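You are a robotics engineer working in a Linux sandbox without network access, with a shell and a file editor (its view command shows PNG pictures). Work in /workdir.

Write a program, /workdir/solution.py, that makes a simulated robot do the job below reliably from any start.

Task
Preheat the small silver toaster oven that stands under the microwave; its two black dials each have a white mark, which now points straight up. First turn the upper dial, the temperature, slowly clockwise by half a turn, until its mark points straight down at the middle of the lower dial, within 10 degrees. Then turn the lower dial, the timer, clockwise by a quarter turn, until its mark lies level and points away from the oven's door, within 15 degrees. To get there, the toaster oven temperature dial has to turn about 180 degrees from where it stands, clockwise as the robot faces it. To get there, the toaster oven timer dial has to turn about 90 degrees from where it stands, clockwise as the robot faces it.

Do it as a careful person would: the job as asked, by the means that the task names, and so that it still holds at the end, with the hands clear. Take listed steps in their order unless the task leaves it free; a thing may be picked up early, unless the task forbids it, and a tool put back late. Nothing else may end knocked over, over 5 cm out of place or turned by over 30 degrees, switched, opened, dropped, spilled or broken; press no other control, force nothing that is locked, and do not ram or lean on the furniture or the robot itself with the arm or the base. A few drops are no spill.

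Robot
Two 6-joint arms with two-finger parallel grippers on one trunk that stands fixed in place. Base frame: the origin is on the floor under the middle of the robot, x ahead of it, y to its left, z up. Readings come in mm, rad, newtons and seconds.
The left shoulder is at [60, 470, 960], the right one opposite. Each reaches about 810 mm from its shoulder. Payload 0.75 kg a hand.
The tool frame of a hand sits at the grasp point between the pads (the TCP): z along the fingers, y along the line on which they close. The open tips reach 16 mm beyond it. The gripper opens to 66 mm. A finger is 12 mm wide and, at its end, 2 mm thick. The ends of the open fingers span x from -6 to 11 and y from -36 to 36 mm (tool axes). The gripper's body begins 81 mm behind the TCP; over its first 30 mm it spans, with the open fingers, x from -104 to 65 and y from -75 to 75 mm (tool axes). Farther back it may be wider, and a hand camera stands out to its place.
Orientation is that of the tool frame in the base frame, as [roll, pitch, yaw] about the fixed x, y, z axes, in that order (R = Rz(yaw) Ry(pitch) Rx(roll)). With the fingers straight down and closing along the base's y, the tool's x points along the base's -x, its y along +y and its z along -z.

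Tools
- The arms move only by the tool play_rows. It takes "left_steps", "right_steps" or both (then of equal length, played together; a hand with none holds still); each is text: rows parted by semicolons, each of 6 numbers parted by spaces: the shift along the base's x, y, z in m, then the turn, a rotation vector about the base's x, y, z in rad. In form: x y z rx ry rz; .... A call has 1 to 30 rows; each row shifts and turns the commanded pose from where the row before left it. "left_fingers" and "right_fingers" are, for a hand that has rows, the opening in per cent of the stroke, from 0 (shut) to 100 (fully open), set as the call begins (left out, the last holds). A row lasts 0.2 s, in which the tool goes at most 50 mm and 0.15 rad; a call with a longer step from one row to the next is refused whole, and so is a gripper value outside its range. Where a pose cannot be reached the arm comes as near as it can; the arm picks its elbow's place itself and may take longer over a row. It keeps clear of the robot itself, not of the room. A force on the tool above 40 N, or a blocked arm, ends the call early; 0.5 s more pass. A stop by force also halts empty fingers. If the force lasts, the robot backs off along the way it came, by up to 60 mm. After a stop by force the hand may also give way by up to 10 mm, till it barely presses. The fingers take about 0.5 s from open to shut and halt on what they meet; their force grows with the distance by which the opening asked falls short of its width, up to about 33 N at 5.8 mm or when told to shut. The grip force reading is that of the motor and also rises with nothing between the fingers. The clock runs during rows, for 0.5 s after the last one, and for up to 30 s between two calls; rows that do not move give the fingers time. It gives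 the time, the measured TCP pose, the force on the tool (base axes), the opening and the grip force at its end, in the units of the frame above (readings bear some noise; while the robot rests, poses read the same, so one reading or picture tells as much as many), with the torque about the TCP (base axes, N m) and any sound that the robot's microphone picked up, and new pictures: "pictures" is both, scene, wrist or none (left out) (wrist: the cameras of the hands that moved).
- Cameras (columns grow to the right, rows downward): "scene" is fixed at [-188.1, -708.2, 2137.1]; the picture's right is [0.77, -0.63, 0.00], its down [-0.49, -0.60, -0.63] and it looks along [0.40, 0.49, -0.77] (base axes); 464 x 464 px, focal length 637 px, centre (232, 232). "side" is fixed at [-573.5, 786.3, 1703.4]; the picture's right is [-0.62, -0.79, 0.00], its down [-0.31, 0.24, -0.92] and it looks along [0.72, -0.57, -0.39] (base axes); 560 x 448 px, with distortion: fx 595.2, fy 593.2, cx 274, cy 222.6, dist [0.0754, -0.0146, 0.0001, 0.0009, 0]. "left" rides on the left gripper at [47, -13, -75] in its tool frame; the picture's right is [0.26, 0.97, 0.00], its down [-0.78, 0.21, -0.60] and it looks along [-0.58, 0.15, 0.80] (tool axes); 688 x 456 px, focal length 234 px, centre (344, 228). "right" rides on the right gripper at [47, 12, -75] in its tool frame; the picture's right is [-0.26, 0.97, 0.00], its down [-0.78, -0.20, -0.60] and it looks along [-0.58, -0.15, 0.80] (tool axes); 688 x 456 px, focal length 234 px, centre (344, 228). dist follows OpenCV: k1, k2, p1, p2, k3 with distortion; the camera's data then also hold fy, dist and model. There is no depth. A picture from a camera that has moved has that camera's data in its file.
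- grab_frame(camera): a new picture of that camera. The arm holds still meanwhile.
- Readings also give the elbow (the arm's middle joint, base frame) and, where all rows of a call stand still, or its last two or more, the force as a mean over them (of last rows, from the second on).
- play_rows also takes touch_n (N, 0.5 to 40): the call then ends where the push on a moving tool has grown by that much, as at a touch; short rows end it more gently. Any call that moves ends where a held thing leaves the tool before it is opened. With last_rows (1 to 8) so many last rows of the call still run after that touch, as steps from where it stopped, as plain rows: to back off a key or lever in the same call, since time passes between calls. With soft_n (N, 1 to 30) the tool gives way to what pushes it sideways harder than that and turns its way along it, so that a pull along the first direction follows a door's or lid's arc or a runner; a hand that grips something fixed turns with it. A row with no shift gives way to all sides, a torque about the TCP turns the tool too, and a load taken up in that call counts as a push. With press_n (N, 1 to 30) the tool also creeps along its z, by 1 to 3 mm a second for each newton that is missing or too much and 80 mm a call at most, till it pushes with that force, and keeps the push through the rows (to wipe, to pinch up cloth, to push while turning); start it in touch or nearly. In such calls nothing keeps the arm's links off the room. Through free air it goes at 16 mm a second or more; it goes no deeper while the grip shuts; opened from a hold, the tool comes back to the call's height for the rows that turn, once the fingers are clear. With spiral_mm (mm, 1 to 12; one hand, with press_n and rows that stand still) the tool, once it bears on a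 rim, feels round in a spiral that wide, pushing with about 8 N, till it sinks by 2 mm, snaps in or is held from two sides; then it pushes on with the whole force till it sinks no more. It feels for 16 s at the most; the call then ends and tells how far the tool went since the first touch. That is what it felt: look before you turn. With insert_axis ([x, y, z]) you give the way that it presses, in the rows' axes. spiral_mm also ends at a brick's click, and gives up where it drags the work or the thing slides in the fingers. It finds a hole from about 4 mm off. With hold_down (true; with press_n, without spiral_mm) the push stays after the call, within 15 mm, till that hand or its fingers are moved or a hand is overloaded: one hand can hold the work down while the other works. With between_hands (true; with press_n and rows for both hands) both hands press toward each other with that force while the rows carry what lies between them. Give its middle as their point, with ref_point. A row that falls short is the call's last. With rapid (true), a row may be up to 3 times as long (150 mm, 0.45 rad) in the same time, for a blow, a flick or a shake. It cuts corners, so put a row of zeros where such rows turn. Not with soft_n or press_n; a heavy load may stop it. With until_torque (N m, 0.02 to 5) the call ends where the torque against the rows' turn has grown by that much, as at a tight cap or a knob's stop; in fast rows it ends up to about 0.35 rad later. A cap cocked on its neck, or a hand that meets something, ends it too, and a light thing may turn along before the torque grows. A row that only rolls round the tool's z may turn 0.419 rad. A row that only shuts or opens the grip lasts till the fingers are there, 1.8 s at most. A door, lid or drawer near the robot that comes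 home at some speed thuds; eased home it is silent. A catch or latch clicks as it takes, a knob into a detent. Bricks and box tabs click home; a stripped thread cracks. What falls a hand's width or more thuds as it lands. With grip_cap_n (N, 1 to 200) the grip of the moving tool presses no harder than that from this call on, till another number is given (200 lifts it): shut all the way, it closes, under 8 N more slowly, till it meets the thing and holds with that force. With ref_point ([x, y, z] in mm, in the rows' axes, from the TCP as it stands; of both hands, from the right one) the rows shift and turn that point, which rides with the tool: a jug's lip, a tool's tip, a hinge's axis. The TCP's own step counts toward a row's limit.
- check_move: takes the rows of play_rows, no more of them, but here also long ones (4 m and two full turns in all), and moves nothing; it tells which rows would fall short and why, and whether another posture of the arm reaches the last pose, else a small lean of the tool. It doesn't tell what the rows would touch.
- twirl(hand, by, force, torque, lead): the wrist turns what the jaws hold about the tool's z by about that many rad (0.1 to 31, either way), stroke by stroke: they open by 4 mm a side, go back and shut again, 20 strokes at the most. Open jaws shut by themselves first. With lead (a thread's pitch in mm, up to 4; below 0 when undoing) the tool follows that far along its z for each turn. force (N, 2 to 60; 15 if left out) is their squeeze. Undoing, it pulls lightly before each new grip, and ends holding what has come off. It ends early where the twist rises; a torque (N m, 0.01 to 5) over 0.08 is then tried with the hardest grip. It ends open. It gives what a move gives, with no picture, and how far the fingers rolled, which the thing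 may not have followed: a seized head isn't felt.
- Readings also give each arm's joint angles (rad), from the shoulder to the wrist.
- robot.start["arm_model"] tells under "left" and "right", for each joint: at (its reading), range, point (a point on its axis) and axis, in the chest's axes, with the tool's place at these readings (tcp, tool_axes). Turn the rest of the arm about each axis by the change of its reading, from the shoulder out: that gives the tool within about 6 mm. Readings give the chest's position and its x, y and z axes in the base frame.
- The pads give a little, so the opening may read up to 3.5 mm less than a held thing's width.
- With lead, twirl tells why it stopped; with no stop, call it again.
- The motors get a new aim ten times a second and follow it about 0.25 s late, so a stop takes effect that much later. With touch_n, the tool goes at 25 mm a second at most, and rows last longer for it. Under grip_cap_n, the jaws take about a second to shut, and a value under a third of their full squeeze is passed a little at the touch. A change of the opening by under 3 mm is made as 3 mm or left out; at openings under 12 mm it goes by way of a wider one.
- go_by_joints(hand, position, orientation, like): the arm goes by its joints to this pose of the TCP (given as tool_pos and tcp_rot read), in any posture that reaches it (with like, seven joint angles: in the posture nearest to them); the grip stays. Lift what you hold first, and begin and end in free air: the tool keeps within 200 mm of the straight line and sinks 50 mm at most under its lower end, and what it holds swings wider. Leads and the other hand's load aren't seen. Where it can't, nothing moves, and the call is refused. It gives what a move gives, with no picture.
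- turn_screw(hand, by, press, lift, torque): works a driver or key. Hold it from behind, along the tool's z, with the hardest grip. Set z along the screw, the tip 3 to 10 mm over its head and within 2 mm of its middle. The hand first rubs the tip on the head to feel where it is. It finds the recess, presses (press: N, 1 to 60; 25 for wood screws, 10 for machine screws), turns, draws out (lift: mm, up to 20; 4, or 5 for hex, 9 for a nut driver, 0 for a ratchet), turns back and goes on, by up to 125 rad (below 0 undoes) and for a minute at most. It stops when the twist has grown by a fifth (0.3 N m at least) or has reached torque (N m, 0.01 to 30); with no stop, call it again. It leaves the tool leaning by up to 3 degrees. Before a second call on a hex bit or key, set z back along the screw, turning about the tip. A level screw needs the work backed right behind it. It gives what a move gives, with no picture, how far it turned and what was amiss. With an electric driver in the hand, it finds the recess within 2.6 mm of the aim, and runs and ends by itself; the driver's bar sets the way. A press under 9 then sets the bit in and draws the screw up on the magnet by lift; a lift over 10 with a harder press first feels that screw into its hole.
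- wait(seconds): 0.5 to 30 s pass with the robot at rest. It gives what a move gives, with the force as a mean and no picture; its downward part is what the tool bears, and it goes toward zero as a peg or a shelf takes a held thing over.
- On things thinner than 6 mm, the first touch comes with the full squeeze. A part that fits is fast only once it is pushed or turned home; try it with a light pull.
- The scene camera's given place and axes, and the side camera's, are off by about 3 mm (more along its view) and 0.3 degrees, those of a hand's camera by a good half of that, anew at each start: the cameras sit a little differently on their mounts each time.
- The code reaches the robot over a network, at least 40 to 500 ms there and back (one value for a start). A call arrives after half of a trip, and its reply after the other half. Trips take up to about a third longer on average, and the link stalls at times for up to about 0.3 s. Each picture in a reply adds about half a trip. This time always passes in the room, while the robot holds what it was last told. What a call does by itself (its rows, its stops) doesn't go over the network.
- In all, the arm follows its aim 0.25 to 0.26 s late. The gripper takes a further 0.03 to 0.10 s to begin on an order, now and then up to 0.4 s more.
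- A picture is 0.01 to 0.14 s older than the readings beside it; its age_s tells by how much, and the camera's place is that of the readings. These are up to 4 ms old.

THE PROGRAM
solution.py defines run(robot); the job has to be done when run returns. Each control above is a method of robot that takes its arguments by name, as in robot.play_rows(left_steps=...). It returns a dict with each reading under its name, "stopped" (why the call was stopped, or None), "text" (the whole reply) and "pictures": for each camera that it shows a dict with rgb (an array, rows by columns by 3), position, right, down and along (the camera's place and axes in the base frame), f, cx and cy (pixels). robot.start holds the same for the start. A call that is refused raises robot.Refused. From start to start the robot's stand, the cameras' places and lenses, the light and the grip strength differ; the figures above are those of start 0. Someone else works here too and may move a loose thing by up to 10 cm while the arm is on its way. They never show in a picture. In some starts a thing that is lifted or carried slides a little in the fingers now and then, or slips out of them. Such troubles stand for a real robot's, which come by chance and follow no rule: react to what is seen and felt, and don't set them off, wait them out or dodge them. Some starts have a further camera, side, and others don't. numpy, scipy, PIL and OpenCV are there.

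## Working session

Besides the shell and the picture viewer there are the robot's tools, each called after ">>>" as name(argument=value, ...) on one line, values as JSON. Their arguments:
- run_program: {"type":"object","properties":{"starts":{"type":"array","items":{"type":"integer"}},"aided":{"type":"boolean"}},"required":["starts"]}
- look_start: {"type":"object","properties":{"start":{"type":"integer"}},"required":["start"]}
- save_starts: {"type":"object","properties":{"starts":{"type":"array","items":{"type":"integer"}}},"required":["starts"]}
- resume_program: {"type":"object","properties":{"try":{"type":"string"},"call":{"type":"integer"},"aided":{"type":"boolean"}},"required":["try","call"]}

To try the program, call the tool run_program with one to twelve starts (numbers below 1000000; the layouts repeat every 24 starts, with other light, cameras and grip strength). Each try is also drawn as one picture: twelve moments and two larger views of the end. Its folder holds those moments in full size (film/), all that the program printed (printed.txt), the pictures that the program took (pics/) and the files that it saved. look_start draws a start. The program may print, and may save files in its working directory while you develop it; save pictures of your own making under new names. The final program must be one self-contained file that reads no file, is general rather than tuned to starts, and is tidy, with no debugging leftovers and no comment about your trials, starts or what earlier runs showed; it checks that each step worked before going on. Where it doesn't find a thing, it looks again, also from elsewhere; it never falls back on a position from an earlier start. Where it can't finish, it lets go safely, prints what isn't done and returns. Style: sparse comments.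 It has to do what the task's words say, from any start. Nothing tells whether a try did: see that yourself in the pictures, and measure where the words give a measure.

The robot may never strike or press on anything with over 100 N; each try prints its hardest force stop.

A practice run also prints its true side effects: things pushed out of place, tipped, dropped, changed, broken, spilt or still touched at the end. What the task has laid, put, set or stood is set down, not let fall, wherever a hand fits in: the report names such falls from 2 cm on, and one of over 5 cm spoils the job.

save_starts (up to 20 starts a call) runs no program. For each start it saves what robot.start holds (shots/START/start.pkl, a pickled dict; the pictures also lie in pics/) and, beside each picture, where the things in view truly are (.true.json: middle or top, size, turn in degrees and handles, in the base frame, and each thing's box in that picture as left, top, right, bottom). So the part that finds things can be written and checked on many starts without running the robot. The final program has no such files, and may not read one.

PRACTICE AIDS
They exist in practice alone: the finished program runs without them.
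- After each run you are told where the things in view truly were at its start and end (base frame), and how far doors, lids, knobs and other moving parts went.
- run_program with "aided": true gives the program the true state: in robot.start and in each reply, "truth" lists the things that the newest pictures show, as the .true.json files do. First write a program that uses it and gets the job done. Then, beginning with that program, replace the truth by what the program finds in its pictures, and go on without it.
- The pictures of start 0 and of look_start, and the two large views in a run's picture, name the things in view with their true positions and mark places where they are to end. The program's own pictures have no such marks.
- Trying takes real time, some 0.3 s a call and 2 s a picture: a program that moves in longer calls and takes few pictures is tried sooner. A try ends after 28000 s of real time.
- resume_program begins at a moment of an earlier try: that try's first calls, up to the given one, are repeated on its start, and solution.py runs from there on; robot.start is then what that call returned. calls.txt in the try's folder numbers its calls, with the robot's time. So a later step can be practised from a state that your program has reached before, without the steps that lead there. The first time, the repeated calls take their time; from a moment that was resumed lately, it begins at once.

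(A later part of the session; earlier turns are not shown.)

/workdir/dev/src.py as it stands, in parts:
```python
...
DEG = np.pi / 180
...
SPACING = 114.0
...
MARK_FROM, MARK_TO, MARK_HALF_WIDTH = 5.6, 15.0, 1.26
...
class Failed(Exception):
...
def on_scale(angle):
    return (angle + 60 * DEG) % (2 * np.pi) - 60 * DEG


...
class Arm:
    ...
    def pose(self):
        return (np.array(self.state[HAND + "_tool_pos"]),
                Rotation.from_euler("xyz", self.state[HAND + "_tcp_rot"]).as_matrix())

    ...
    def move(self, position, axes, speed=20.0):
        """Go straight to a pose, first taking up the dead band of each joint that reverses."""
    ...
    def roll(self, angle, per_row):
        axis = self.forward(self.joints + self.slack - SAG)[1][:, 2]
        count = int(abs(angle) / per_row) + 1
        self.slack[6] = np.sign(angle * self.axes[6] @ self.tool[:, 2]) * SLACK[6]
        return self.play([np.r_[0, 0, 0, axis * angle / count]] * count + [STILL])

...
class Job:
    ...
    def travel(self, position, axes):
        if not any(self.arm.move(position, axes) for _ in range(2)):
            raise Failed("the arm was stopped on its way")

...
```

>>> run_program(starts=[40,41,43,44,45,46,47,48], aided=true)

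```text
start 40: the program ran to its end; ended at 89 s after 39 calls; force stops 0; side effects: none; picture: runs/010_start40/film.png
truly, at the start (base frame, mm): toaster oven temperature dial middle [573.0, -6.0, 1127.0], turned to 0.0 degrees (shut 0.0, open 270.0); toaster oven timer dial middle [573.0, -6.0, 1013.0], turned to 0.0 degrees (shut 0.0, open 270.0); copier ink door middle [376.0, 561.0, 1009.0], turned to 0.0 degrees (shut 0.0, open 105.0); copier scan key middle [380.0, 655.0, 1102.0], slid to -0.0 (shut 0.0, open 2.0); copier stop key middle [369.0, 655.0, 1070.0], slid to -0.0 (shut 0.0, open 2.0); ink cartridge middle [445.0, 560.0, 1003.0], turned -90.0 degrees; copier clean key middle [369.0, 700.0, 1070.0], slid to -0.0 (shut 0.0, open 2.0); toaster oven door middle [587.0, 229.0, 1069.0], turned to -0.0 degrees (shut 0.0, open 88.0); copier paper drawer middle [517.0, 740.0, 933.0], slid to 0.0 (shut 0.0, open 280.0); copier middle [568.0, 740.0, 1019.0], turned -90.0 degrees; copier lid middle [584.0, 786.0, 1164.0], turned to -0.0 degrees (shut 0.0, open 43.0)
truly, at the end (base frame, mm): toaster oven temperature dial middle [573.0, -6.0, 1127.0], turned to 182.0 degrees (shut 0.0, open 270.0); toaster oven timer dial middle [573.0, -6.0, 1013.0], turned to 89.4 degrees (shut 0.0, open 270.0); toaster oven door middle [587.0, 229.0, 1069.0], turned to -0.0 degrees (shut 0.0, open 88.0); freezer door middle [407.0, 230.0, 710.0], turned to 0.0 degrees (shut 0.0, open 105.0); microwave start button middle [540.0, -30.0, 1401.0], slid to -0.0 (shut 0.0, open 2.0); microwave stop button middle [540.0, 14.0, 1401.0], slid to -0.0 (shut 0.0, open 2.0)
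truly, parts that move: toaster oven temperature dial turns from 0 (shut) to 270 (open) degrees: 0 at the start, 0 to 182 on the way, 182 at the end; toaster oven timer dial turns from 0 (shut) to 270 (open) degrees: 0 at the start, 0 to 90.2 on the way, 89.4 at the end; copier ink door turns from 0 (shut) to 105 (open) degrees: 0 at the start, 0 to 0 on the way, 0 at the end; copier scan key slides from 0 (shut) to 2 (open) mm: -0 at the start, -0 to -0 on the way, -0 at the end; copier stop key slides from 0 (shut) to 2 (open) mm: -0 at the start, -0 to -0 on the way, -0 at the end; copier clean key slides from 0 (shut) to 2 (open) mm: -0 at the start, -0 to -0 on the way, -0 at the end; toaster oven door turns from 0 (shut) to 88 (open) degrees: -0 at the start, -0 to -0 on the way, -0 at the end; copier paper drawer slides from 0 (shut) to 280 (open) mm: 0 at the start, 0 to 0 on the way, 0 at the end
fault blank_search
The temperature dial stands at 181 degrees.
The timer dial stands at 89 degrees.
calls 39 fmax 29 stops 0 failed looks 0 grips 2

start 41: the program ran to its end; ended at 84 s after 39 calls; force stops 0; side effects: none; picture: runs/010_start41/film.png
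truly, at the start (base frame, mm): toaster oven temperature dial middle [523.0, 44.0, 1127.0], turned to 0.0 degrees (shut 0.0, open 270.0); toaster oven timer dial middle [523.0, 44.0, 1013.0], turned to 0.0 degrees (shut 0.0, open 270.0); copier ink door middle [326.0, 611.0, 1009.0], turned to 0.0 degrees (shut 0.0, open 105.0); copier scan key middle [330.0, 705.0, 1102.0], slid to -0.0 (shut 0.0, open 2.0); copier stop key middle [319.0, 705.0, 1070.0], slid to -0.0 (shut 0.0, open 2.0); copier copy key middle [330.0, 750.0, 1102.0], slid to -0.0 (shut 0.0, open 2.0); copier clean key middle [319.0, 750.0, 1070.0], slid to -0.0 (shut 0.0, open 2.0); toaster oven door middle [537.0, 279.0, 1069.0], turned to -0.0 degrees (shut 0.0, open 88.0); copier paper drawer middle [467.0, 790.0, 933.0], slid to 0.0 (shut 0.0, open 280.0); copier middle [518.0, 790.0, 1019.0], turned -90.0 degrees; copier lid middle [534.0, 836.0, 1164.0], turned to -0.0 degrees (shut 0.0, open 43.0); microwave door middle [506.0, 291.0, 1506.0], turned to 0.0 degrees (shut 0.0, open 100.0)
truly, at the end (base frame, mm): toaster oven temperature dial middle [523.0, 44.0, 1127.0], turned to 181.0 degrees (shut 0.0, open 270.0); toaster oven timer dial middle [523.0, 44.0, 1013.0], turned to 88.5 degrees (shut 0.0, open 270.0); toaster oven door middle [537.0, 279.0, 1069.0], turned to -0.0 degrees (shut 0.0, open 88.0); freezer door middle [357.0, 280.0, 710.0], turned to 0.0 degrees (shut 0.0, open 105.0); microwave stop button middle [490.0, 64.0, 1401.0], slid to -0.0 (shut 0.0, open 2.0); microwave start button middle [490.0, 20.0, 1401.0], slid to -0.0 (shut 0.0, open 2.0)
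truly, parts that move: toaster oven temperature dial turns from 0 (shut) to 270 (open) degrees: 0 at the start, 0 to 181 on the way, 181 at the end; toaster oven timer dial turns from 0 (shut) to 270 (open) degrees: 0 at the start, 0 to 90.1 on the way, 88.5 at the end; copier ink door turns from 0 (shut) to 105 (open) degrees: 0 at the start, 0 to 0 on the way, 0 at the end; copier scan key slides from 0 (shut) to 2 (open) mm: -0 at the start, -0 to -0 on the way, -0 at the end; copier stop key slides from 0 (shut) to 2 (open) mm: -0 at the start, -0 to -0 on the way, -0 at the end; copier copy key slides from 0 (shut) to 2 (open) mm: -0 at the start, -0 to -0 on the way, -0 at the end; copier clean key slides from 0 (shut) to 2 (open) mm: -0 at the start, -0 to -0 on the way, -0 at the end; toaster oven door turns from 0 (shut) to 88 (open) degrees: -0 at the start, -0 to -0 on the way, -0 at the end
fault deep
The temperature dial stands at 179 degrees.
The timer dial stands at 88 degrees.
calls 39 fmax 19 stops 0 failed looks 0 grips 3

start 43: the program ran to its end; ended at 98 s after 43 calls; force stops 0; side effects: none; picture: runs/010_start43/film.png
truly, at the start (base frame, mm): toaster oven temperature dial middle [573.0, -6.0, 1127.0], turned to 0.0 degrees (shut 0.0, open 270.0); toaster oven timer dial middle [573.0, -6.0, 1013.0], turned to 0.0 degrees (shut 0.0, open 270.0); copier ink door middle [376.0, 561.0, 1009.0], turned to 0.0 degrees (shut 0.0, open 105.0); copier scan key middle [380.0, 655.0, 1102.0], slid to -0.0 (shut 0.0, open 2.0); copier stop key middle [369.0, 655.0, 1070.0], slid to -0.0 (shut 0.0, open 2.0); ink cartridge middle [445.0, 560.0, 1003.0], turned -90.0 degrees; copier clean key middle [369.0, 700.0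, 1070.0], slid to -0.0 (shut 0.0, open 2.0); toaster oven door middle [587.0, 229.0, 1069.0], turned to -0.0 degrees (shut 0.0, open 88.0); copier paper drawer middle [517.0, 740.0, 933.0], slid to 0.0 (shut 0.0, open 280.0); copier middle [568.0, 740.0, 1019.0], turned -90.0 degrees; copier lid middle [584.0, 786.0, 1164.0], turned to -0.0 degrees (shut 0.0, open 43.0); paper stack middle [560.0, 740.0, 929.0], turned -90.0 degrees
truly, at the end (base frame, mm): toaster oven temperature dial middle [573.0, -6.0, 1127.0], turned to 180.7 degrees (shut 0.0, open 270.0); toaster oven timer dial middle [573.0, -6.0, 1013.0], turned to 89.6 degrees (shut 0.0, open 270.0); toaster oven door middle [587.0, 229.0, 1069.0], turned to -0.0 degrees (shut 0.0, open 88.0); freezer door middle [407.0, 230.0, 710.0], turned to 0.0 degrees (shut 0.0, open 105.0); microwave stop button middle [540.0, 14.0, 1401.0], slid to -0.0 (shut 0.0, open 2.0); microwave start button middle [540.0, -30.0, 1401.0], slid to -0.0 (shut 0.0, open 2.0)
truly, parts that move: toaster oven temperature dial turns from 0 (shut) to 270 (open) degrees: 0 at the start, 0 to 180.7 on the way, 180.7 at the end; toaster oven timer dial turns from 0 (shut) to 270 (open) degrees: 0 at the start, 0 to 90.6 on the way, 89.6 at the end; copier ink door turns from 0 (shut) to 105 (open) degrees: 0 at the start, 0 to 0 on the way, 0 at the end; copier scan key slides from 0 (shut) to 2 (open) mm: -0 at the start, -0 to -0 on the way, -0 at the end; copier stop key slides from 0 (shut) to 2 (open) mm: -0 at the start, -0 to -0 on the way, -0 at the end; copier clean key slides from 0 (shut) to 2 (open) mm: -0 at the start, -0 to -0 on the way, -0 at the end; toaster oven door turns from 0 (shut) to 88 (open) degrees: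 -0 at the start, -0 to -0 on the way, -0 at the end; copier paper drawer slides from 0 (shut) to 280 (open) mm: 0 at the start, 0 to 0 on the way, 0 at the end
fault shallow
The temperature dial stands at 179 degrees.
The timer dial stands at 88 degrees.
calls 43 fmax 26 stops 0 failed looks 0 grips 3

start 44: the program ran to its end; ended at 123 s after 57 calls; force stops 0; side effects: none; picture: runs/010_start44/film.png
truly, at the start (base frame, mm): toaster oven temperature dial middle [573.0, -6.0, 1127.0], turned to 0.0 degrees (shut 0.0, open 270.0); toaster oven timer dial middle [573.0, -6.0, 1013.0], turned to 0.0 degrees (shut 0.0, open 270.0); copier ink door middle [376.0, 561.0, 1009.0], turned to 0.0 degrees (shut 0.0, open 105.0); ink cartridge middle [445.0, 560.0, 1003.0], turned -90.0 degrees; copier clean key middle [369.0, 700.0, 1070.0], slid to -0.0 (shut 0.0, open 2.0); toaster oven door middle [587.0, 229.0, 1069.0], turned to -0.0 degrees (shut 0.0, open 88.0); copier paper drawer middle [517.0, 740.0, 933.0], slid to 0.0 (shut 0.0, open 280.0); copier middle [568.0, 740.0, 1019.0], turned -90.0 degrees; copier lid middle [584.0, 786.0, 1164.0], turned to -0.0 degrees (shut 0.0, open 43.0); paper stack middle [560.0, 740.0, 929.0], turned -90.0 degrees
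truly, at the end (base frame, mm): toaster oven temperature dial middle [573.0, -6.0, 1127.0], turned to 179.2 degrees (shut 0.0, open 270.0); toaster oven timer dial middle [573.0, -6.0, 1013.0], turned to 89.0 degrees (shut 0.0, open 270.0); toaster oven door middle [587.0, 229.0, 1069.0], turned to -0.0 degrees (shut 0.0, open 88.0); freezer door middle [407.0, 230.0, 710.0], turned to 0.0 degrees (shut 0.0, open 105.0); microwave stop button middle [540.0, 14.0, 1401.0], slid to -0.0 (shut 0.0, open 2.0); microwave start button middle [540.0, -30.0, 1401.0], slid to -0.0 (shut 0.0, open 2.0)
truly, parts that move: toaster oven temperature dial turns from 0 (shut) to 270 (open) degrees: 0 at the start, 0 to 179.2 on the way, 179.2 at the end; toaster oven timer dial turns from 0 (shut) to 270 (open) degrees: 0 at the start, 0 to 89.9 on the way, 89 at the end; copier ink door turns from 0 (shut) to 105 (open) degrees: 0 at the start, 0 to 0 on the way, 0 at the end; copier clean key slides from 0 (shut) to 2 (open) mm: -0 at the start, -0 to -0 on the way, -0 at the end; toaster oven door turns from 0 (shut) to 88 (open) degrees: -0 at the start, -0 to -0 on the way, -0 at the end; copier paper drawer slides from 0 (shut) to 280 (open) mm: 0 at the start, 0 to 0 on the way, 0 at the end; copier lid turns from 0 (shut) to 43 (open) degrees: -0 at the start, -0 to -0 on the way, -0 at the end; microwave stop button slides from 0 (shut) to 2 (open) mm: -0 at the start, -0 to -0 on the way, -0 at the end
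fault cut
The temperature dial stands at 177 degrees.
The timer dial stands at 89 degrees.
calls 57 fmax 31 stops 0 failed looks 0 grips 5

start 45: the program ran to its end; ended at 131 s after 55 calls; force stops 0; side effects: none; picture: runs/010_start45/film.png
truly, at the start (base frame, mm): toaster oven temperature dial middle [573.0, -6.0, 1127.0], turned to 0.0 degrees (shut 0.0, open 270.0); toaster oven timer dial middle [573.0, -6.0, 1013.0], turned to 0.0 degrees (shut 0.0, open 270.0); copier ink door middle [376.0, 561.0, 1009.0], turned to 0.0 degrees (shut 0.0, open 105.0); copier scan key middle [380.0, 655.0, 1102.0], slid to -0.0 (shut 0.0, open 2.0); copier stop key middle [369.0, 655.0, 1070.0], slid to -0.0 (shut 0.0, open 2.0); ink cartridge middle [445.0, 560.0, 1003.0], turned -90.0 degrees; copier copy key middle [380.0, 700.0, 1102.0], slid to -0.0 (shut 0.0, open 2.0); copier clean key middle [369.0, 700.0, 1070.0], slid to -0.0 (shut 0.0, open 2.0); toaster oven door middle [587.0, 229.0, 1069.0], turned to -0.0 degrees (shut 0.0, open 88.0); copier paper drawer middle [517.0, 740.0, 933.0], slid to 0.0 (shut 0.0, open 280.0); copier middle [568.0, 740.0, 1019.0], turned -90.0 degrees; copier lid middle [584.0, 786.0, 1164.0], turned to -0.0 degrees (shut 0.0, open 43.0); paper stack middle [560.0, 740.0, 929.0], turned -90.0 degrees
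truly, at the end (base frame, mm): toaster oven temperature dial middle [573.0, -6.0, 1127.0], turned to 178.7 degrees (shut 0.0, open 270.0); toaster oven timer dial middle [573.0, -6.0, 1013.0], turned to 87.1 degrees (shut 0.0, open 270.0); toaster oven door middle [587.0, 229.0, 1069.0], turned to -0.0 degrees (shut 0.0, open 88.0); freezer door middle [407.0, 230.0, 710.0], turned to 0.0 degrees (shut 0.0, open 105.0); microwave start button middle [540.0, -30.0, 1401.0], slid to -0.0 (shut 0.0, open 2.0); microwave stop button middle [540.0, 14.0, 1401.0], slid to -0.0 (shut 0.0, open 2.0)
truly, parts that move: toaster oven temperature dial turns from 0 (shut) to 270 (open) degrees: 0 at the start, 0 to 178.7 on the way, 178.7 at the end; toaster oven timer dial turns from 0 (shut) to 270 (open) degrees: 0 at the start, 0 to 90.7 on the way, 87.1 at the end; copier ink door turns from 0 (shut) to 105 (open) degrees: 0 at the start, 0 to 0 on the way, 0 at the end; copier scan key slides from 0 (shut) to 2 (open) mm: -0 at the start, -0 to -0 on the way, -0 at the end; copier stop key slides from 0 (shut) to 2 (open) mm: -0 at the start, -0 to -0 on the way, -0 at the end; copier copy key slides from 0 (shut) to 2 (open) mm: -0 at the start, -0 to -0 on the way, -0 at the end; copier clean key slides from 0 (shut) to 2 (open) mm: -0 at the start, -0 to -0 on the way, -0 at the end; toaster oven door turns from 0 (shut) to 88 (open) degrees: -0 at the start, -0 to -0 on the way, -0 at the end
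fault lost
The temperature dial stands at 178 degrees.
The timer dial stands at 86 degrees.
calls 55 fmax 31 stops 0 failed looks 6 grips 2

start 46: the program ran to its end; ended at 41 s after 15 calls; force stops 0; side effects: none; picture: runs/010_start46/film.png
truly, at the start (base frame, mm): toaster oven temperature dial middle [573.0, -6.0, 1127.0], turned to 0.0 degrees (shut 0.0, open 270.0); toaster oven timer dial middle [573.0, -6.0, 1013.0], turned to 0.0 degrees (shut 0.0, open 270.0); copier ink door middle [376.0, 561.0, 1009.0], turned to 0.0 degrees (shut 0.0, open 105.0); copier scan key middle [380.0, 655.0, 1102.0], slid to -0.0 (shut 0.0, open 2.0); copier stop key middle [369.0, 655.0, 1070.0], slid to -0.0 (shut 0.0, open 2.0); ink cartridge middle [445.0, 560.0, 1003.0], turned -90.0 degrees; copier copy key middle [380.0, 700.0, 1102.0], slid to -0.0 (shut 0.0, open 2.0); copier clean key middle [369.0, 700.0, 1070.0], slid to -0.0 (shut 0.0, open 2.0); toaster oven door middle [587.0, 229.0, 1069.0], turned to -0.0 degrees (shut 0.0, open 88.0); copier paper drawer middle [517.0, 740.0, 933.0], slid to 0.0 (shut 0.0, open 280.0); copier middle [568.0, 740.0, 1019.0], turned -90.0 degrees; copier lid middle [584.0, 786.0, 1164.0], turned to -0.0 degrees (shut 0.0, open 43.0); paper stack middle [560.0, 740.0, 929.0], turned -90.0 degrees
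truly, at the end (base frame, mm): toaster oven temperature dial middle [573.0, -6.0, 1127.0], turned to 0.0 degrees (shut 0.0, open 270.0); toaster oven timer dial middle [573.0, -6.0, 1013.0], turned to 0.0 degrees (shut 0.0, open 270.0); toaster oven door middle [587.0, 229.0, 1069.0], turned to -0.0 degrees (shut 0.0, open 88.0); copier ink door middle [376.0, 561.0, 1009.0], turned to 0.0 degrees (shut 0.0, open 105.0); ink cartridge middle [445.0, 560.0, 1003.0], turned -90.0 degrees; copier scan key middle [380.0, 655.0, 1102.0], slid to -0.0 (shut 0.0, open 2.0); copier stop key middle [369.0, 655.0, 1070.0], slid to -0.0 (shut 0.0, open 2.0); microwave stop button middle [540.0, 14.0, 1401.0], slid to -0.0 (shut 0.0, open 2.0); freezer door middle [407.0, 230.0, 710.0], turned to 0.0 degrees (shut 0.0, open 105.0)
truly, parts that move: toaster oven temperature dial turns from 0 (shut) to 270 (open) degrees: 0 at the start, 0 to 0 on the way, 0 at the end; toaster oven timer dial turns from 0 (shut) to 270 (open) degrees: 0 at the start, 0 to 0 on the way, 0 at the end; copier ink door turns from 0 (shut) to 105 (open) degrees: 0 at the start, 0 to 0 on the way, 0 at the end; copier scan key slides from 0 (shut) to 2 (open) mm: -0 at the start, -0 to -0 on the way, -0 at the end; copier stop key slides from 0 (shut) to 2 (open) mm: -0 at the start, -0 to -0 on the way, -0 at the end; copier copy key slides from 0 (shut) to 2 (open) mm: -0 at the start, -0 to -0 on the way, -0 at the end; copier clean key slides from 0 (shut) to 2 (open) mm: -0 at the start, -0 to -0 on the way, -0 at the end; toaster oven door turns from 0 (shut) to 88 (open) degrees: -0 at the start, -0 to -0 on the way, -0 at the end
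fault blind
Stopped: the dials were not found.
Not done: the temperature dial is not set.
Not done: the timer dial is not set.
calls 15 fmax 21 stops 0 failed looks 0 grips 0

start 47: the program ran to its end; ended at 115 s after 59 calls; force stops 0; side effects: none; picture: runs/010_start47/film.png
truly, at the start (base frame, mm): toaster oven temperature dial middle [523.0, 44.0, 1127.0], turned to 0.0 degrees (shut 0.0, open 270.0); toaster oven timer dial middle [523.0, 44.0, 1013.0], turned to 0.0 degrees (shut 0.0, open 270.0); copier ink door middle [326.0, 611.0, 1009.0], turned to 0.0 degrees (shut 0.0, open 105.0); copier scan key middle [330.0, 705.0, 1102.0], slid to -0.0 (shut 0.0, open 2.0); copier stop key middle [319.0, 705.0, 1070.0], slid to -0.0 (shut 0.0, open 2.0); copier copy key middle [330.0, 750.0, 1102.0], slid to -0.0 (shut 0.0, open 2.0); copier clean key middle [319.0, 750.0, 1070.0], slid to -0.0 (shut 0.0, open 2.0); toaster oven door middle [537.0, 279.0, 1069.0], turned to -0.0 degrees (shut 0.0, open 88.0); copier paper drawer middle [467.0, 790.0, 933.0], slid to 0.0 (shut 0.0, open 280.0); copier middle [518.0, 790.0, 1019.0], turned -90.0 degrees; copier lid middle [534.0, 836.0, 1164.0], turned to -0.0 degrees (shut 0.0, open 43.0); microwave door middle [506.0, 291.0, 1506.0], turned to 0.0 degrees (shut 0.0, open 100.0)
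truly, at the end (base frame, mm): toaster oven temperature dial middle [523.0, 44.0, 1127.0], turned to 178.8 degrees (shut 0.0, open 270.0); toaster oven timer dial middle [523.0, 44.0, 1013.0], turned to 88.7 degrees (shut 0.0, open 270.0); toaster oven door middle [537.0, 279.0, 1069.0], turned to -0.0 degrees (shut 0.0, open 88.0); freezer door middle [357.0, 280.0, 710.0], turned to 0.0 degrees (shut 0.0, open 105.0); microwave stop button middle [490.0, 64.0, 1401.0], slid to -0.0 (shut 0.0, open 2.0); microwave start button middle [490.0, 20.0, 1401.0], slid to -0.0 (shut 0.0, open 2.0)
truly, parts that move: toaster oven temperature dial turns from 0 (shut) to 270 (open) degrees: 0 at the start, 0 to 195.6 on the way, 178.8 at the end; toaster oven timer dial turns from 0 (shut) to 270 (open) degrees: 0 at the start, 0 to 104.3 on the way, 88.7 at the end; copier ink door turns from 0 (shut) to 105 (open) degrees: 0 at the start, 0 to 0 on the way, 0 at the end; copier scan key slides from 0 (shut) to 2 (open) mm: -0 at the start, -0 to -0 on the way, -0 at the end; copier stop key slides from 0 (shut) to 2 (open) mm: -0 at the start, -0 to -0 on the way, -0 at the end; copier copy key slides from 0 (shut) to 2 (open) mm: -0 at the start, -0 to -0 on the way, -0 at the end; copier clean key slides from 0 (shut) to 2 (open) mm: -0 at the start, -0 to -0 on the way, -0 at the end; toaster oven door turns from 0 (shut) to 88 (open) degrees: -0 at the start, -0 to -0 on the way, -0 at the end
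fault over
The temperature dial stands at 177 degrees.
The timer dial stands at 88 degrees.
calls 59 fmax 23 stops 0 failed looks 0 grips 4

start 48: the program ran to its end; ended at 94 s after 45 calls; force stops 0; side effects: none; picture: runs/010_start48/film.png
truly, at the start (base frame, mm): toaster oven temperature dial middle [473.0, 44.0, 1127.0], turned to 0.0 degrees (shut 0.0, open 270.0); toaster oven timer dial middle [473.0, 44.0, 1013.0], turned to 0.0 degrees (shut 0.0, open 270.0); copier ink door middle [276.0, 611.0, 1009.0], turned to 0.0 degrees (shut 0.0, open 105.0); ink cartridge middle [345.0, 610.0, 1003.0], turned -90.0 degrees; copier scan key middle [280.0, 705.0, 1102.0], slid to -0.0 (shut 0.0, open 2.0); copier stop key middle [269.0, 705.0, 1070.0], slid to -0.0 (shut 0.0, open 2.0); toaster oven door middle [487.0, 279.0, 1069.0], turned to -0.0 degrees (shut 0.0, open 88.0); copier copy key middle [280.0, 750.0, 1102.0], slid to -0.0 (shut 0.0, open 2.0); copier clean key middle [269.0, 750.0, 1070.0], slid to -0.0 (shut 0.0, open 2.0); copier middle [468.0, 790.0, 1019.0], turned -90.0 degrees; copier lid middle [484.0, 836.0, 1164.0], turned to -0.0 degrees (shut 0.0, open 43.0); microwave door middle [456.0, 291.0, 1506.0], turned to 0.0 degrees (shut 0.0, open 100.0); microwave turntable middle [626.0, 283.0, 1398.0], turned to 0.0 degrees (shut 0.0, open 90.0)
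truly, at the end (base frame, mm): toaster oven temperature dial middle [473.0, 44.0, 1127.0], turned to 182.0 degrees (shut 0.0, open 270.0); toaster oven timer dial middle [473.0, 44.0, 1013.0], turned to 88.9 degrees (shut 0.0, open 270.0); toaster oven door middle [487.0, 279.0, 1069.0], turned to -0.0 degrees (shut 0.0, open 88.0); microwave start button middle [440.0, 20.0, 1401.0], slid to -0.0 (shut 0.0, open 2.0); microwave stop button middle [440.0, 64.0, 1401.0], slid to -0.0 (shut 0.0, open 2.0)
truly, parts that move: toaster oven temperature dial turns from 0 (shut) to 270 (open) degrees: 0 at the start, 0 to 182 on the way, 182 at the end; toaster oven timer dial turns from 0 (shut) to 270 (open) degrees: 0 at the start, 0 to 89.8 on the way, 88.9 at the end; copier ink door turns from 0 (shut) to 105 (open) degrees: 0 at the start, 0 to 0 on the way, 0 at the end; copier scan key slides from 0 (shut) to 2 (open) mm: -0 at the start, -0 to -0 on the way, -0 at the end; copier stop key slides from 0 (shut) to 2 (open) mm: -0 at the start, -0 to -0 on the way, -0 at the end; toaster oven door turns from 0 (shut) to 88 (open) degrees: -0 at the start, -0 to -0 on the way, -0 at the end; copier copy key slides from 0 (shut) to 2 (open) mm: -0 at the start, -0 to -0 on the way, -0 at the end; copier clean key slides from 0 (shut) to 2 (open) mm: -0 at the start, -0 to -0 on the way, -0 at the end
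fault blank_near
The temperature dial stands at 181 degrees.
The timer dial stands at 89 degrees.
calls 45 fmax 21 stops 0 failed looks 2 grips 2
```

```bash
cd /workdir && cat dev/src.py; python3 -m pyflakes dev/src.py 2>&1 | head; awk 'length>110' dev/src.py
```

```text
"""Preheat the toaster oven: temperature dial by half a turn, then timer dial by a quarter turn.

The arm's readings are off by centimetres and degrees, so the hand is steered by its own camera:
a model of the two dials is fitted to each picture. Lengths are in mm, angles in rad.
"""
from contextlib import suppress
from dataclasses import dataclass, replace

import cv2
import numpy as np
from scipy.ndimage import map_coordinates, maximum_filter
from scipy.optimize import least_squares
from scipy.spatial.transform import Rotation

DEG = np.pi / 180
X, Y, Z = np.eye(3)

# Panel frame: origin on the face of the upper dial's skirt, x into the oven, z up.
# A dial is a round skirt with a low hub and a raised bar, which bears the mark at one end.
UPPER, LOWER = 0, 1
NAMES = ("temperature dial", "timer dial")
TARGETS = (180 * DEG, 90 * DEG)
TOLERANCES = (10 * DEG, 15 * DEG)
NARROW_SCAN = 15 * DEG
SPACING = 114.0
SKIRT_RADIUS, SKIRT_HEIGHT = 22.3, 10.0
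BAR_HEIGHT = 15.0
MARK_FROM, MARK_TO, MARK_HALF_WIDTH = 5.6, 15.0, 1.26

# With its camera below the fingers, the left wrist has the travel for a clockwise half turn.
HAND = "left"
FACING = np.column_stack([-Z, Y, X])
FINGER_OUTLINE = np.array([[13.8, 49.9, -14], [8.8, 33, 16], [-1.4, 33, 16], [-15.7, 36.8, -24]])
GRIP_DISTANCE = 23.3  # from the TCP to the skirt: the fingertips take the bar and clear the hub
GRIP_ROOM = np.array([2.5, 2.0, 1.7])  # along the bar, across it and in depth
STAND_OFF = 70.0
HELD_OPENING = (3.0, 13.0)
FREE_OPENING = 55.0
TURN_PER_ROW = 3 * DEG
GRIP_PLAY = 1 * DEG
SLACK = np.array([0.12, 1.05, 0, 0.45, 0.15, 0.22, 0.2]) * DEG  # half of each joint's dead band
SAG = np.array([0, 1.4, 0, 0, 0.55, 0, 0]) * DEG
MIN_ELBOW = 50 * DEG  # a straighter arm reads its own friction as a large force
MAX_LEAN = 8 * DEG
STILL = np.zeros(6)

# Places to search from: share of the resting hand's y, height above it, downward tilt in degrees.
LOOKOUTS = ((0.05, -110, 5), (-0.05, -70, 12), (0.2, -110, 2), (0.35, -70, 12), (0.1, 0, 20), (0.55, -30, 10))


class Failed(Exception):
    pass


def turned(vector):
    return Rotation.from_rotvec(vector).as_matrix()


def rotvec(matrix):
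    return Rotation.from_matrix(matrix).as_rotvec()


def softened(miss):
    return np.sign(miss) * np.sqrt(np.log1p(miss ** 2))


def on_scale(angle):
    return (angle + 60 * DEG) % (2 * np.pi) - 60 * DEG


# ---------------------------------------------------------------- seeing

@dataclass
class Panel:
    origin: np.ndarray
    axes: np.ndarray
    angles: np.ndarray  # of the marks, clockwise from straight up
    seen: tuple = (False, False)

    def to_base(self, points):
        return self.origin + points @ self.axes.T


def middle(dial):
    return -SPACING * dial * Z


def radial(angle):
    return np.stack([np.zeros_like(angle), -np.sin(angle), np.cos(angle)], -1)


def on_bar(dial, angle, along, across):
    return (middle(dial) - BAR_HEIGHT * X + along[..., None] * radial(angle)
            + across[..., None] * radial(angle + np.pi / 2))


class View:
    def __init__(self, picture):
        self.picture = picture
        self.position = np.asarray(picture["position"], float)
        self.axes = np.array([picture["right"], picture["down"], picture["along"]], float)
        self.grey = np.asarray(picture["rgb"], np.float32).mean(2)
        self.log = np.log(cv2.GaussianBlur(self.grey, (0, 0), 0.6) + 12)

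    def project(self, points):
        p = (points - self.position) @ self.axes.T
        centre = np.array([self.picture["cx"], self.picture["cy"]]) - 0.5
        return centre + self.picture["f"] * p[..., :2] / np.maximum(p[..., 2:], 1.0)

    @staticmethod
    def sample(image, pixels):
        return map_coordinates(image, [pixels[..., 1], pixels[..., 0]], order=1, cval=np.nan)

    def shade(self, points):
        return self.sample(self.log, self.project(points))


RIM = np.arange(48) * np.pi / 24


def rim_points(view, panel, dial, grow=0.0):
    """The skirt's outline: its foot on the side towards the camera, its face elsewhere."""
    eye = (view.position - panel.origin) @ panel.axes - middle(dial)
    foot = radial(RIM) @ eye > SKIRT_RADIUS
    points = middle(dial) + (SKIRT_RADIUS + grow) * radial(RIM) + SKIRT_HEIGHT * np.outer(foot, X)
    return points, foot


def mark_points(dial, angle):
    """Points on the mark's edges, and their tangents with the bright side on the left."""
    side = np.linspace(MARK_FROM + 1.3, MARK_TO - 1.3, 8)
    end = np.array([-0.5, 0, 0.5])
    along = np.r_[side, side, [MARK_FROM] * 3, [MARK_TO] * 3]
    across = np.r_[[MARK_HALF_WIDTH] * 8, [-MARK_HALF_WIDTH] * 8, end, end]
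    heading = np.repeat([0, np.pi, np.pi / 2, -np.pi / 2], [8, 8, 3, 3])
    return on_bar(dial, angle, along, across), radial(angle + heading)


def find_edges(view, points, tangents, reach):
    """The nearby dark-to-bright edge for each model point: pixel, normal and weight."""
    pixels = view.project(points)
    along = view.project(points + 0.5 * tangents) - pixels
    length = np.linalg.norm(along, axis=1) + 1e-9
    along /= length[:, None]
    normal = np.column_stack([along[:, 1], -along[:, 0]])
    reach = max(1.5, 2 * reach * np.median(length))
    steps = np.arange(-reach - 1, reach + 1.01, 0.25)
    line = pixels[:, None] + normal[:, None] * steps[:, None]
    profile = np.mean([view.sample(view.grey, line + s * along[:, None]) for s in (-0.7, 0, 0.7)], 0)
    profile[np.isnan(profile).any(1)] = 0
    rise = profile[:, 6:] - profile[:, :-6]
    contrast = rise / ((profile[:, 6:] + profile[:, :-6]) / 2 + 15)
    peak = (rise[:, 1:-1] >= rise[:, :-2]) & (rise[:, 1:-1] > rise[:, 2:])
    contrast, steps = np.where(peak, contrast[:, 1:-1], 0), steps[4:-4]
    best = np.argmax(contrast * (1 - 0.5 * (steps / (reach + 1)) ** 2), 1)
    rows = np.arange(len(best))
    a, b, c = (rise[rows, best + i] for i in range(3))
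    offset = steps[best] + 0.25 * np.clip(0.5 * (a - c) / np.minimum(a - 2 * b + c, -1e-6), -1, 1)
    return pixels + normal * offset[:, None], normal, np.clip((contrast[rows, best] - 0.08) / 0.35, 0, 1)


def mount_error(view, position, axes):
    """How far the open fingers appear from their true place, in tool axes, or None."""
    points, tangents = [], []
    for corners in (FINGER_OUTLINE[::-1], FINGER_OUTLINE * [1, -1, 1]):
        for a, b, count in zip(corners, corners[1:], (10, 4, 10)):
            points += list(np.linspace(a, b, count + 2)[1:-1])
            tangents += [axes @ (b - a) / np.linalg.norm(b - a)] * count
    error = np.zeros(3)

    def outline(shift):
        return position + (points + shift) @ axes.T

    def misses(shift):
        return ((view.project(outline(shift)) - edges) * normals).sum(1)

    for reach in (7.0, 4.0, 2.0, 1.0):
        edges, normals, weights = find_edges(view, outline(error), np.array(tangents), reach)
        error = least_squares(lambda x: np.r_[weights * softened(3 * misses(x) / reach), x / 6], error).x
    return error if np.mean((weights > 0.1) & (np.abs(misses(error)) < 1)) > 0.8 else None


def centre_on_skirts(view, panel, reach):
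    """Shift the model to where its outlines part dark skirts from the brighter panel."""
    inner, outer = (panel.to_base(np.vstack([rim_points(view, panel, d, grow)[0][::2]
                                             for d in (UPPER, LOWER)])) for grow in (-2.0, 2.0))
    steps = np.arange(-reach, reach + 0.1, 1.5)
    sideways = np.stack(np.meshgrid([0], steps, steps), -1).reshape(-1, 3)
    ray = panel.to_base(middle(0.5)) - view.position
    shifts = np.vstack([sideways + share * ray for share in (-0.04, -0.02, 0, 0.02, 0.04)])
    contrast = view.shade(outer + shifts[:, None]) - view.shade(inner + shifts[:, None])
    score = np.tanh(np.nan_to_num(contrast) / 0.8).sum(1)
    return replace(panel, origin=panel.origin + shifts[np.argmax(score)])


def scan_mark(view, panel, dial, spread):
    """The angle at which the bar shows a white stripe between darker flanks, or None."""
    angles = panel.angles[dial] + np.arange(-spread, spread, 2 * DEG)
    along, across = np.meshgrid(np.linspace(MARK_FROM + 1.5, MARK_TO - 1.5, 6),
                                [-2.8, -0.6, 0, 0.6, 2.8], indexing="ij")
    shade = np.nan_to_num(view.shade(panel.to_base(on_bar(dial, angles[:, None, None], along, across))))
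    stripe = shade[..., 1:4].mean(-1) - np.maximum(shade[..., 0], shade[..., 4])
    score = np.sort(stripe, 1)[:, :5].mean(1)
    return angles[np.argmax(score)] if score.max() > 0.12 else None


def fit_edges(view, panel, marked, reach, prior, tilt):
    """One robust fit to the edges within reach; also each dial's share of outline and mark found."""
    rims = [rim_points(view, panel, d) for d in (UPPER, LOWER)]

    def model(angles):
        return np.vstack([points for points, _ in rims] + [mark_points(d, angles[d])[0] for d in marked])

    tangents = [radial(RIM + np.pi / 2)] * 2 + [mark_points(d, panel.angles[d])[1] for d in marked]
    trust = np.concatenate([np.where(foot, 0.3, 1.0) for _, foot in rims] + [np.ones(22)] * len(marked))
    edges, normals, weights = find_edges(view, panel.to_base(model(panel.angles)),
                                         np.vstack(tangents) @ panel.axes.T, reach)
    scale = 0.5 if reach < 1.5 else 1.2

    def moved(x):
        return Panel(panel.origin + x[:3], turned(x[3:6] * DEG) @ panel.axes, panel.angles + x[6:] * DEG)

    def misses(p):
        return ((view.project(p.to_base(model(p.angles))) - edges) * normals).sum(1)

    def residuals(x):
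        p = moved(x)
        return np.r_[trust * weights * softened(misses(p) / scale),
                     (p.origin - prior.origin) / 30, rotvec(p.axes @ prior.axes.T) / tilt, x[6:] / 30]

    fitted = moved(least_squares(residuals, np.zeros(8), max_nfev=12).x)
    found = trust * (weights > 0.1) * (np.abs(misses(fitted)) < 1.0)
    parts = np.split(np.arange(len(found)), np.cumsum([len(t) for t in tangents])[:-1])
    shares = [found[part].sum() / trust[part].sum() for part in parts]
    return fitted, shares[:2], dict(zip(marked, shares[2:]))


def fit_panel(view, prior, spreads, tilt):
    """Refine the panel's pose and the marks' angles; spreads and tilt tell how unsure the prior is."""
    panel = centre_on_skirts(view, prior, 27)
    for reach in (3.0, 2.0, 1.2):
        panel = fit_edges(view, panel, [], reach, prior, tilt)[0]
    scans = {d: scan_mark(view, panel, d, spreads[d]) for d in (UPPER, LOWER)}
    marked = [d for d in scans if scans[d] is not None]
    panel.angles = np.array([scans[d] if d in marked else prior.angles[d] for d in scans])
    for reach in (1.2, 0.9, 0.8):
        panel, outlines, marks = fit_edges(view, panel, marked, reach, prior, tilt)
    panel.seen = tuple(outlines[d] > 0.55 and marks.get(d, 0) > 0.6 for d in (UPPER, LOWER))
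    panel.angles = np.where(panel.seen, on_scale(panel.angles), prior.angles)
    return panel


def disc_pairs(view):
    """Guesses at the panel, best first: two dark discs of a dial's size, one above the other."""
    step = 3.0
    drop = round(SPACING / step)
    pairs = []
    for depth in np.geomspace(110, 700, 44):
        reach = np.arange(-int(min(1.4 * depth, 480) / step), int(min(1.4 * depth, 480) / step)) * step
        right, down = np.meshgrid(reach, reach)
        plane = view.position + np.stack([np.full_like(right, depth), -right, -down], -1)
        shade = cv2.remap(view.log, view.project(plane).astype(np.float32), None, cv2.INTER_LINEAR)

        def ring(radius):
            offsets = np.rint(radius / step * radial(RIM[::3])[:, :0:-1]).astype(int)
            return np.array([np.roll(shade, offset, (0, 1)) for offset in offsets])

        inner = ring(18)
        contrast = np.sort(np.tanh(ring(28) - inner) * (inner > 2), 0)
        discs = contrast[1:10].mean(0)
        below = maximum_filter(discs, (5, 11))
        score = np.minimum(discs, np.roll(below, -drop, 0))[:-drop - 3]
        for i, j in np.argwhere((discs == maximum_filter(discs, 9))[:-drop - 3] & (score > 0.2)):
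            window = np.s_[i + drop - 2:i + drop + 3, max(j - 5, 0):j + 6]
            upper, lower = plane[i, j], plane[window].reshape(-1, 3)[np.argmax(discs[window])]
            gap = upper - lower
            origin = view.position + (upper - view.position) * SPACING / np.linalg.norm(gap)
            pairs.append((discs[i, j] + below[i + drop, j], origin, np.arctan2(-gap[1], gap[2])))
    pairs.sort(key=lambda pair: -pair[0])
    return [(origin, turned(roll * X)) for _, origin, roll in pairs]


def find_panel(view, angles, spreads):
    for origin, axes in disc_pairs(view)[:12]:
        panel = fit_panel(view, Panel(origin, axes, angles), spreads, 4 * DEG)
        if all(panel.seen):
            return panel
    return None


# ---------------------------------------------------------------- moving

class Arm:
    def __init__(self, robot):
        self.robot = robot
        self.state = robot.start
        self.slack = np.zeros(7)
        self.brightest = robot.start["pictures"][HAND]["rgb"]
        self.mount = None
        model = robot.start["arm_model"][HAND]
        chest, frame = np.array(robot.start["chest position"]), np.array(robot.start["chest axes"])
        self.rest, self.limits = np.array(model["at"]), np.array(model["range"])
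        self.points, self.axes = chest + np.array(model["point"]) @ frame, np.array(model["axis"]) @ frame
        self.tcp = chest + np.array(model["tcp"]) @ frame
        self.tool = Rotation.from_matrix((np.array(model["tool_axes"]) @ frame).T).as_matrix()

    @property
    def joints(self):
        return np.array(self.state[HAND + "_joint angles"])

    @property
    def pose(self):
        return (np.array(self.state[HAND + "_tool_pos"]),
                Rotation.from_euler("xyz", self.state[HAND + "_tcp_rot"]).as_matrix())

    @property
    def opening(self):
        return self.state[HAND + "_opening"]

    def forward(self, joints):
        position, axes = self.tcp, self.tool
        turns = turned(self.axes * (joints - self.rest)[:, None])
        for point, turn in zip(self.points[::-1], turns[::-1]):
            position, axes = point + turn @ (position - point), turn @ axes
        return position, axes

    def inverse(self, position, axes, near):
        def miss(joints):
            p, a = self.forward(joints)
            return np.r_[p - position, 200 * rotvec(a @ axes.T), 0.01 * (joints - near)]

        low, high = self.limits[:, 0] - 1e-3, self.limits[:, 1] + 1e-3
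        result = least_squares(miss, np.clip(near, low + 5e-4, high - 5e-4), bounds=(low, high))
        if np.linalg.norm(result.fun) > 2:
            raise Failed("a pose is out of reach")
        return result.x

    def play(self, rows, **options):
        """Play rows of (shift, rotation vector); tells whether they ran to their end."""
        for part in np.array_split(np.array(rows) * [1e-3, 1e-3, 1e-3, 1, 1, 1], (len(rows) + 29) // 30):
            text = ";".join(" ".join(f"{v:.6f}" for v in row) for row in part)
            self.state = self.robot.play_rows(**{HAND + "_steps": text}, **options)
            if self.state["stopped"]:
                self.slack = np.zeros(7)
                return False
        return True

    def step(self, start, end):
        (p0, a0), (p1, a1) = self.forward(start - SAG), self.forward(end - SAG)
        return np.r_[p1 - p0, rotvec(a1 @ a0.T)]

    def move(self, position, axes, speed=20.0):
        """Go straight to a pose, first taking up the dead band of each joint that reverses."""
        here, facing = self.pose
        start = self.joints
        p, a = self.forward(start)
        shift, turn = position - here, rotvec(axes @ facing.T)
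        if np.linalg.norm(turn) > 2.5:
            raise Failed("the hand would have to turn too far at once")
        late = self.inverse(p + 0.85 * shift, turned(0.85 * turn) @ a, start)
        goal = self.inverse(p + shift, turned(turn) @ a, late)
        slack = np.where(np.abs(goal - late) > 0.01 * DEG, np.sign(goal - late) * SLACK, self.slack)
        rows = [self.step(start + self.slack, start + slack) / 3] * 3
        way = self.step(start + slack, goal + slack)
        count = int(max(np.linalg.norm(way[:3]) / speed, np.linalg.norm(way[3:]) / 0.12)) + 2
        self.slack = slack
        return self.play(rows + [way / count] * count + [STILL])

    def roll(self, angle, per_row):
        axis = self.forward(self.joints + self.slack - SAG)[1][:, 2]
        count = int(abs(angle) / per_row) + 1
        self.slack[6] = np.sign(angle * self.axes[6] @ self.tool[:, 2]) * SLACK[6]
        return self.play([np.r_[0, 0, 0, axis * angle / count]] * count + [STILL])

    def fingers(self, percent):
        return self.play([STILL] * 5, **{HAND + "_fingers": percent})

    def release(self):
        for _ in range(3):
            if self.fingers(100) and self.opening > FREE_OPENING:
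                return
        raise Failed("the fingers do not open")

    def view(self):
        """A picture, with the camera's place corrected by where it shows the fingers."""
        picture = self.robot.grab_frame(camera=HAND)["pictures"][HAND]
        if self.mount is None:
            self.brightest = np.maximum(self.brightest, picture["rgb"])
            self.mount = mount_error(View({**picture, "rgb": self.brightest}), *self.pose)
        view = View(picture)
        if self.mount is not None:
            view.position = view.position - self.pose[1] @ self.mount
        return view


# ---------------------------------------------------------------- the job

class Job:
    def __init__(self, robot):
        self.arm = Arm(robot)
        self.rest = self.arm.pose[0]
        self.panel = None
        self.spreads = [NARROW_SCAN, NARROW_SCAN]
        self.lean = np.eye(3)
        self.min_elbow = MIN_ELBOW
        self.grip_distance = GRIP_DISTANCE

    def search(self):
        """Look for the dials from places that lie no farther ahead than the hand's rest."""
        ahead, side, height = self.rest - 20 * X
        angles = self.panel.angles if self.panel else np.zeros(2)
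        self.travel(np.array([ahead, side / 2, height - 30]), FACING)
        for share, rise, dip in LOOKOUTS:
            self.travel(np.array([ahead, share * side, height + rise]), turned(dip * DEG * Y) @ FACING)
            panel = find_panel(self.arm.view(), angles, self.spreads)
            if panel:
                self.panel = panel
                return
        raise Failed("the dials were not found")

    def travel(self, position, axes):
        if not any(self.arm.move(position, axes) for _ in range(2)):
            raise Failed("the arm was stopped on its way")

    def look(self, dial):
        view = self.arm.view()
        panel = fit_panel(view, self.panel, self.spreads, 1.5 * DEG)
        if not panel.seen[dial]:
            panel = find_panel(view, self.panel.angles, self.spreads)
        if panel:
            self.panel = panel
            self.spreads = [NARROW_SCAN if seen else s for seen, s in zip(panel.seen, self.spreads)]
        return panel is not None

    def pose_at(self, dial, distance, aside=(0, 0)):
        position = self.panel.to_base(middle(dial) + [-self.grip_distance - distance, *aside])
        axes = self.panel.axes @ self.lean @ turned(self.panel.angles[dial] * X) @ FACING
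        return position + (self.grip_distance - BAR_HEIGHT) * (self.panel.axes[:, 0] - axes[:, 2]), axes

    def offset(self, dial):
        """Where the grip on the bar lies from the hand: shift and turn, in the hand's axes."""
        position, axes = self.pose_at(dial, 0)
        here, facing = self.arm.pose
        return (position - here) @ facing, rotvec(facing.T @ axes)

    def roll_to(self, angle):
        """Large rolls are made on the spot, the way round that the wrist can go."""
        camera_side = self.arm.pose[1][:, 0]
        change = angle - on_scale(np.arctan2(camera_side[1], -camera_side[2]))
        if abs(change) > 30 * DEG and not self.arm.roll(change, 15 * DEG):
            raise Failed("the wrist was stopped")

    def survey(self, dial):
        """Stand off from a dial and read it, from other places if need be."""
        for lost in (False, True):
            if lost:
                self.roll_to(0)
                self.search()
            for farther, aside in ((0, (0, 0)), (40, (30, 0)), (40, (-30, 20))):
                self.roll_to(self.panel.angles[dial])
                if self.arm.move(*self.pose_at(dial, STAND_OFF + farther, aside)) and self.look(dial):
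                    return
        raise Failed(f"the {NAMES[dial]} could not be read")

    def choose_lean(self, dial):
        """Swing the wrist a little towards the shoulder where the arm would be nearly straight."""
        towards = np.sign(self.panel.origin[1] - self.arm.points[1][1])
        for angle in np.linspace(0, MAX_LEAN, 9):
            self.lean = turned(towards * angle * Z)
            with suppress(Failed):
                if self.arm.inverse(*self.pose_at(dial, 0), self.arm.joints)[3] > self.min_elbow:
                    return

    def reach(self, dial):
        """Bring the open fingers round the bar, looking after each step."""
        self.roll_to(self.panel.angles[dial])
        self.choose_lean(dial)
        for step in range(8):
            if not self.arm.move(*self.pose_at(dial, 0 if step else 30), speed=6 if step else 12):
                self.min_elbow += 4 * DEG
                return False
            if not self.look(dial):
                return False
            shift, turn = self.offset(dial)
            if np.abs(shift / GRIP_ROOM).max() < (1 if step < 4 else 1.5) and np.abs(turn).max() < 2.5 * DEG:
                return True
        return False

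    def stroke(self, dial):
        """Grip the bar, turn it slowly to its target and let go."""
        angle = TARGETS[dial] - self.panel.angles[dial] + self.offset(dial)[1][2]
        self.spreads[dial] = np.pi
        if self.arm.fingers(0) and HELD_OPENING[0] < self.arm.opening < HELD_OPENING[1]:
            before = self.arm.joints[6]
            self.arm.roll(angle + np.sign(angle) * GRIP_PLAY, TURN_PER_ROW)
            self.panel.angles[dial] += np.sign(angle) * abs(self.arm.joints[6] - before)
        if self.arm.opening > HELD_OPENING[1]:  # caught on the hub
            self.grip_distance += 2
        elif self.arm.opening < HELD_OPENING[0]:  # shut in front of the bar, or slipped off it
            self.grip_distance = max(self.grip_distance - 3, GRIP_DISTANCE - 6)
        self.arm.release()

    def miss(self, dial):
        return abs(self.panel.angles[dial] - TARGETS[dial])

    def set_dial(self, dial):
        self.survey(dial)
        for _ in range(6):
            if self.reach(dial):
                self.stroke(dial)
            self.survey(dial)
            if self.miss(dial) < TOLERANCES[dial] / 2:
                return
        if self.miss(dial) > TOLERANCES[dial]:
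            raise Failed(f"the {NAMES[dial]} would not go to its place")

    def withdraw(self):
        self.arm.release()
        here, facing = self.arm.pose
        self.arm.move(here - np.clip(here[0] - self.rest[0], 0, 100) * X, facing)


def run(robot):
    job = Job(robot)
    to_do = [UPPER, LOWER]
    try:
        job.search()
        while to_do:
            job.set_dial(to_do[0])
            to_do.pop(0)
    except (Failed, robot.Refused) as error:
        print(f"Stopped: {error}.")
    try:
        job.withdraw()
    except (Failed, robot.Refused) as error:
        print(f"The hand may not be clear: {error}.")
    for dial in (UPPER, LOWER):
        if dial in to_do or job.miss(dial) > TOLERANCES[dial]:
            print(f"Not done: the {NAMES[dial]} is not set.")
        else:
            print(f"The {NAMES[dial]} stands at {job.panel.angles[dial] / DEG:.0f} degrees.")
python3.13: No module named pyflakes
```

```bash
cd /workdir && python3 - <<'EOF'
s=open('dev/src.py').read()
def rep(a,b):
    global s
    assert s.count(a)==1,(a,s.count(a))
    s=s.replace(a,b)
rep("The arm's readings are off by centimetres and degrees, so the hand is steered by its own camera:",
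    "The arm's readings are inexact, so the hand is steered by its own camera:")
rep('''        if np.linalg.norm(turn) > 2.5:
            raise Failed("the hand would have to turn too far at once")
''','')
rep('''        camera_side = self.arm.pose[1][:, 0]
        change = angle - on_scale(np.arctan2(camera_side[1], -camera_side[2]))
        if abs(change) > 30 * DEG and not self.arm.roll(change, 15 * DEG):
            raise Failed("the wrist was stopped")
''','''        for _ in range(3):
            camera_side = self.arm.pose[1][:, 0]
            change = angle - on_scale(np.arctan2(camera_side[1], -camera_side[2]))
            if abs(change) < 30 * DEG or self.arm.roll(change, 15 * DEG):
                return
        raise Failed("the wrist was stopped")
''')
rep("        self.arm.move(here - np.clip(","        self.travel(here - np.clip(")
rep('''TOLERANCES = (10 * DEG, 15 * DEG)
NARROW_SCAN = 15 * DEG
SPACING''','''TOLERANCES = (10 * DEG, 15 * DEG)
SPACING''')
rep('''MARK_FROM, MARK_TO, MARK_HALF_WIDTH = 5.6, 15.0, 1.26
''','''MARK_FROM, MARK_TO, MARK_HALF_WIDTH = 5.6, 15.0, 1.26
RIM = np.arange(48) * np.pi / 24
NARROW_SCAN = 15 * DEG
''')
rep('''RIM = np.arange(48) * np.pi / 24


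def rim_points''','''def rim_points''')
rep('''def on_scale(angle):
''','''def on_scale(angle):
    """The same direction, within the range that the dials and the wrist can take."""
''')
rep('''        reach = np.arange(-int(min(1.4 * depth, 480) / step), int(min(1.4 * depth, 480) / step)) * step
''','''        half = int(min(1.4 * depth, 480) / step)
        reach = np.arange(-half, half) * step
''')
open('dev/src.py','w').write(s)
EOF
cp dev/src.py solution.py && python3 -c "import solution" && wc -l solution.py && grep -n "truth\|open(\|pickle" solution.py; md5sum solution.py
```

```text
541 solution.py
1f572f8a11dc0026cc88e4a3ecc7c51d  solution.py
```

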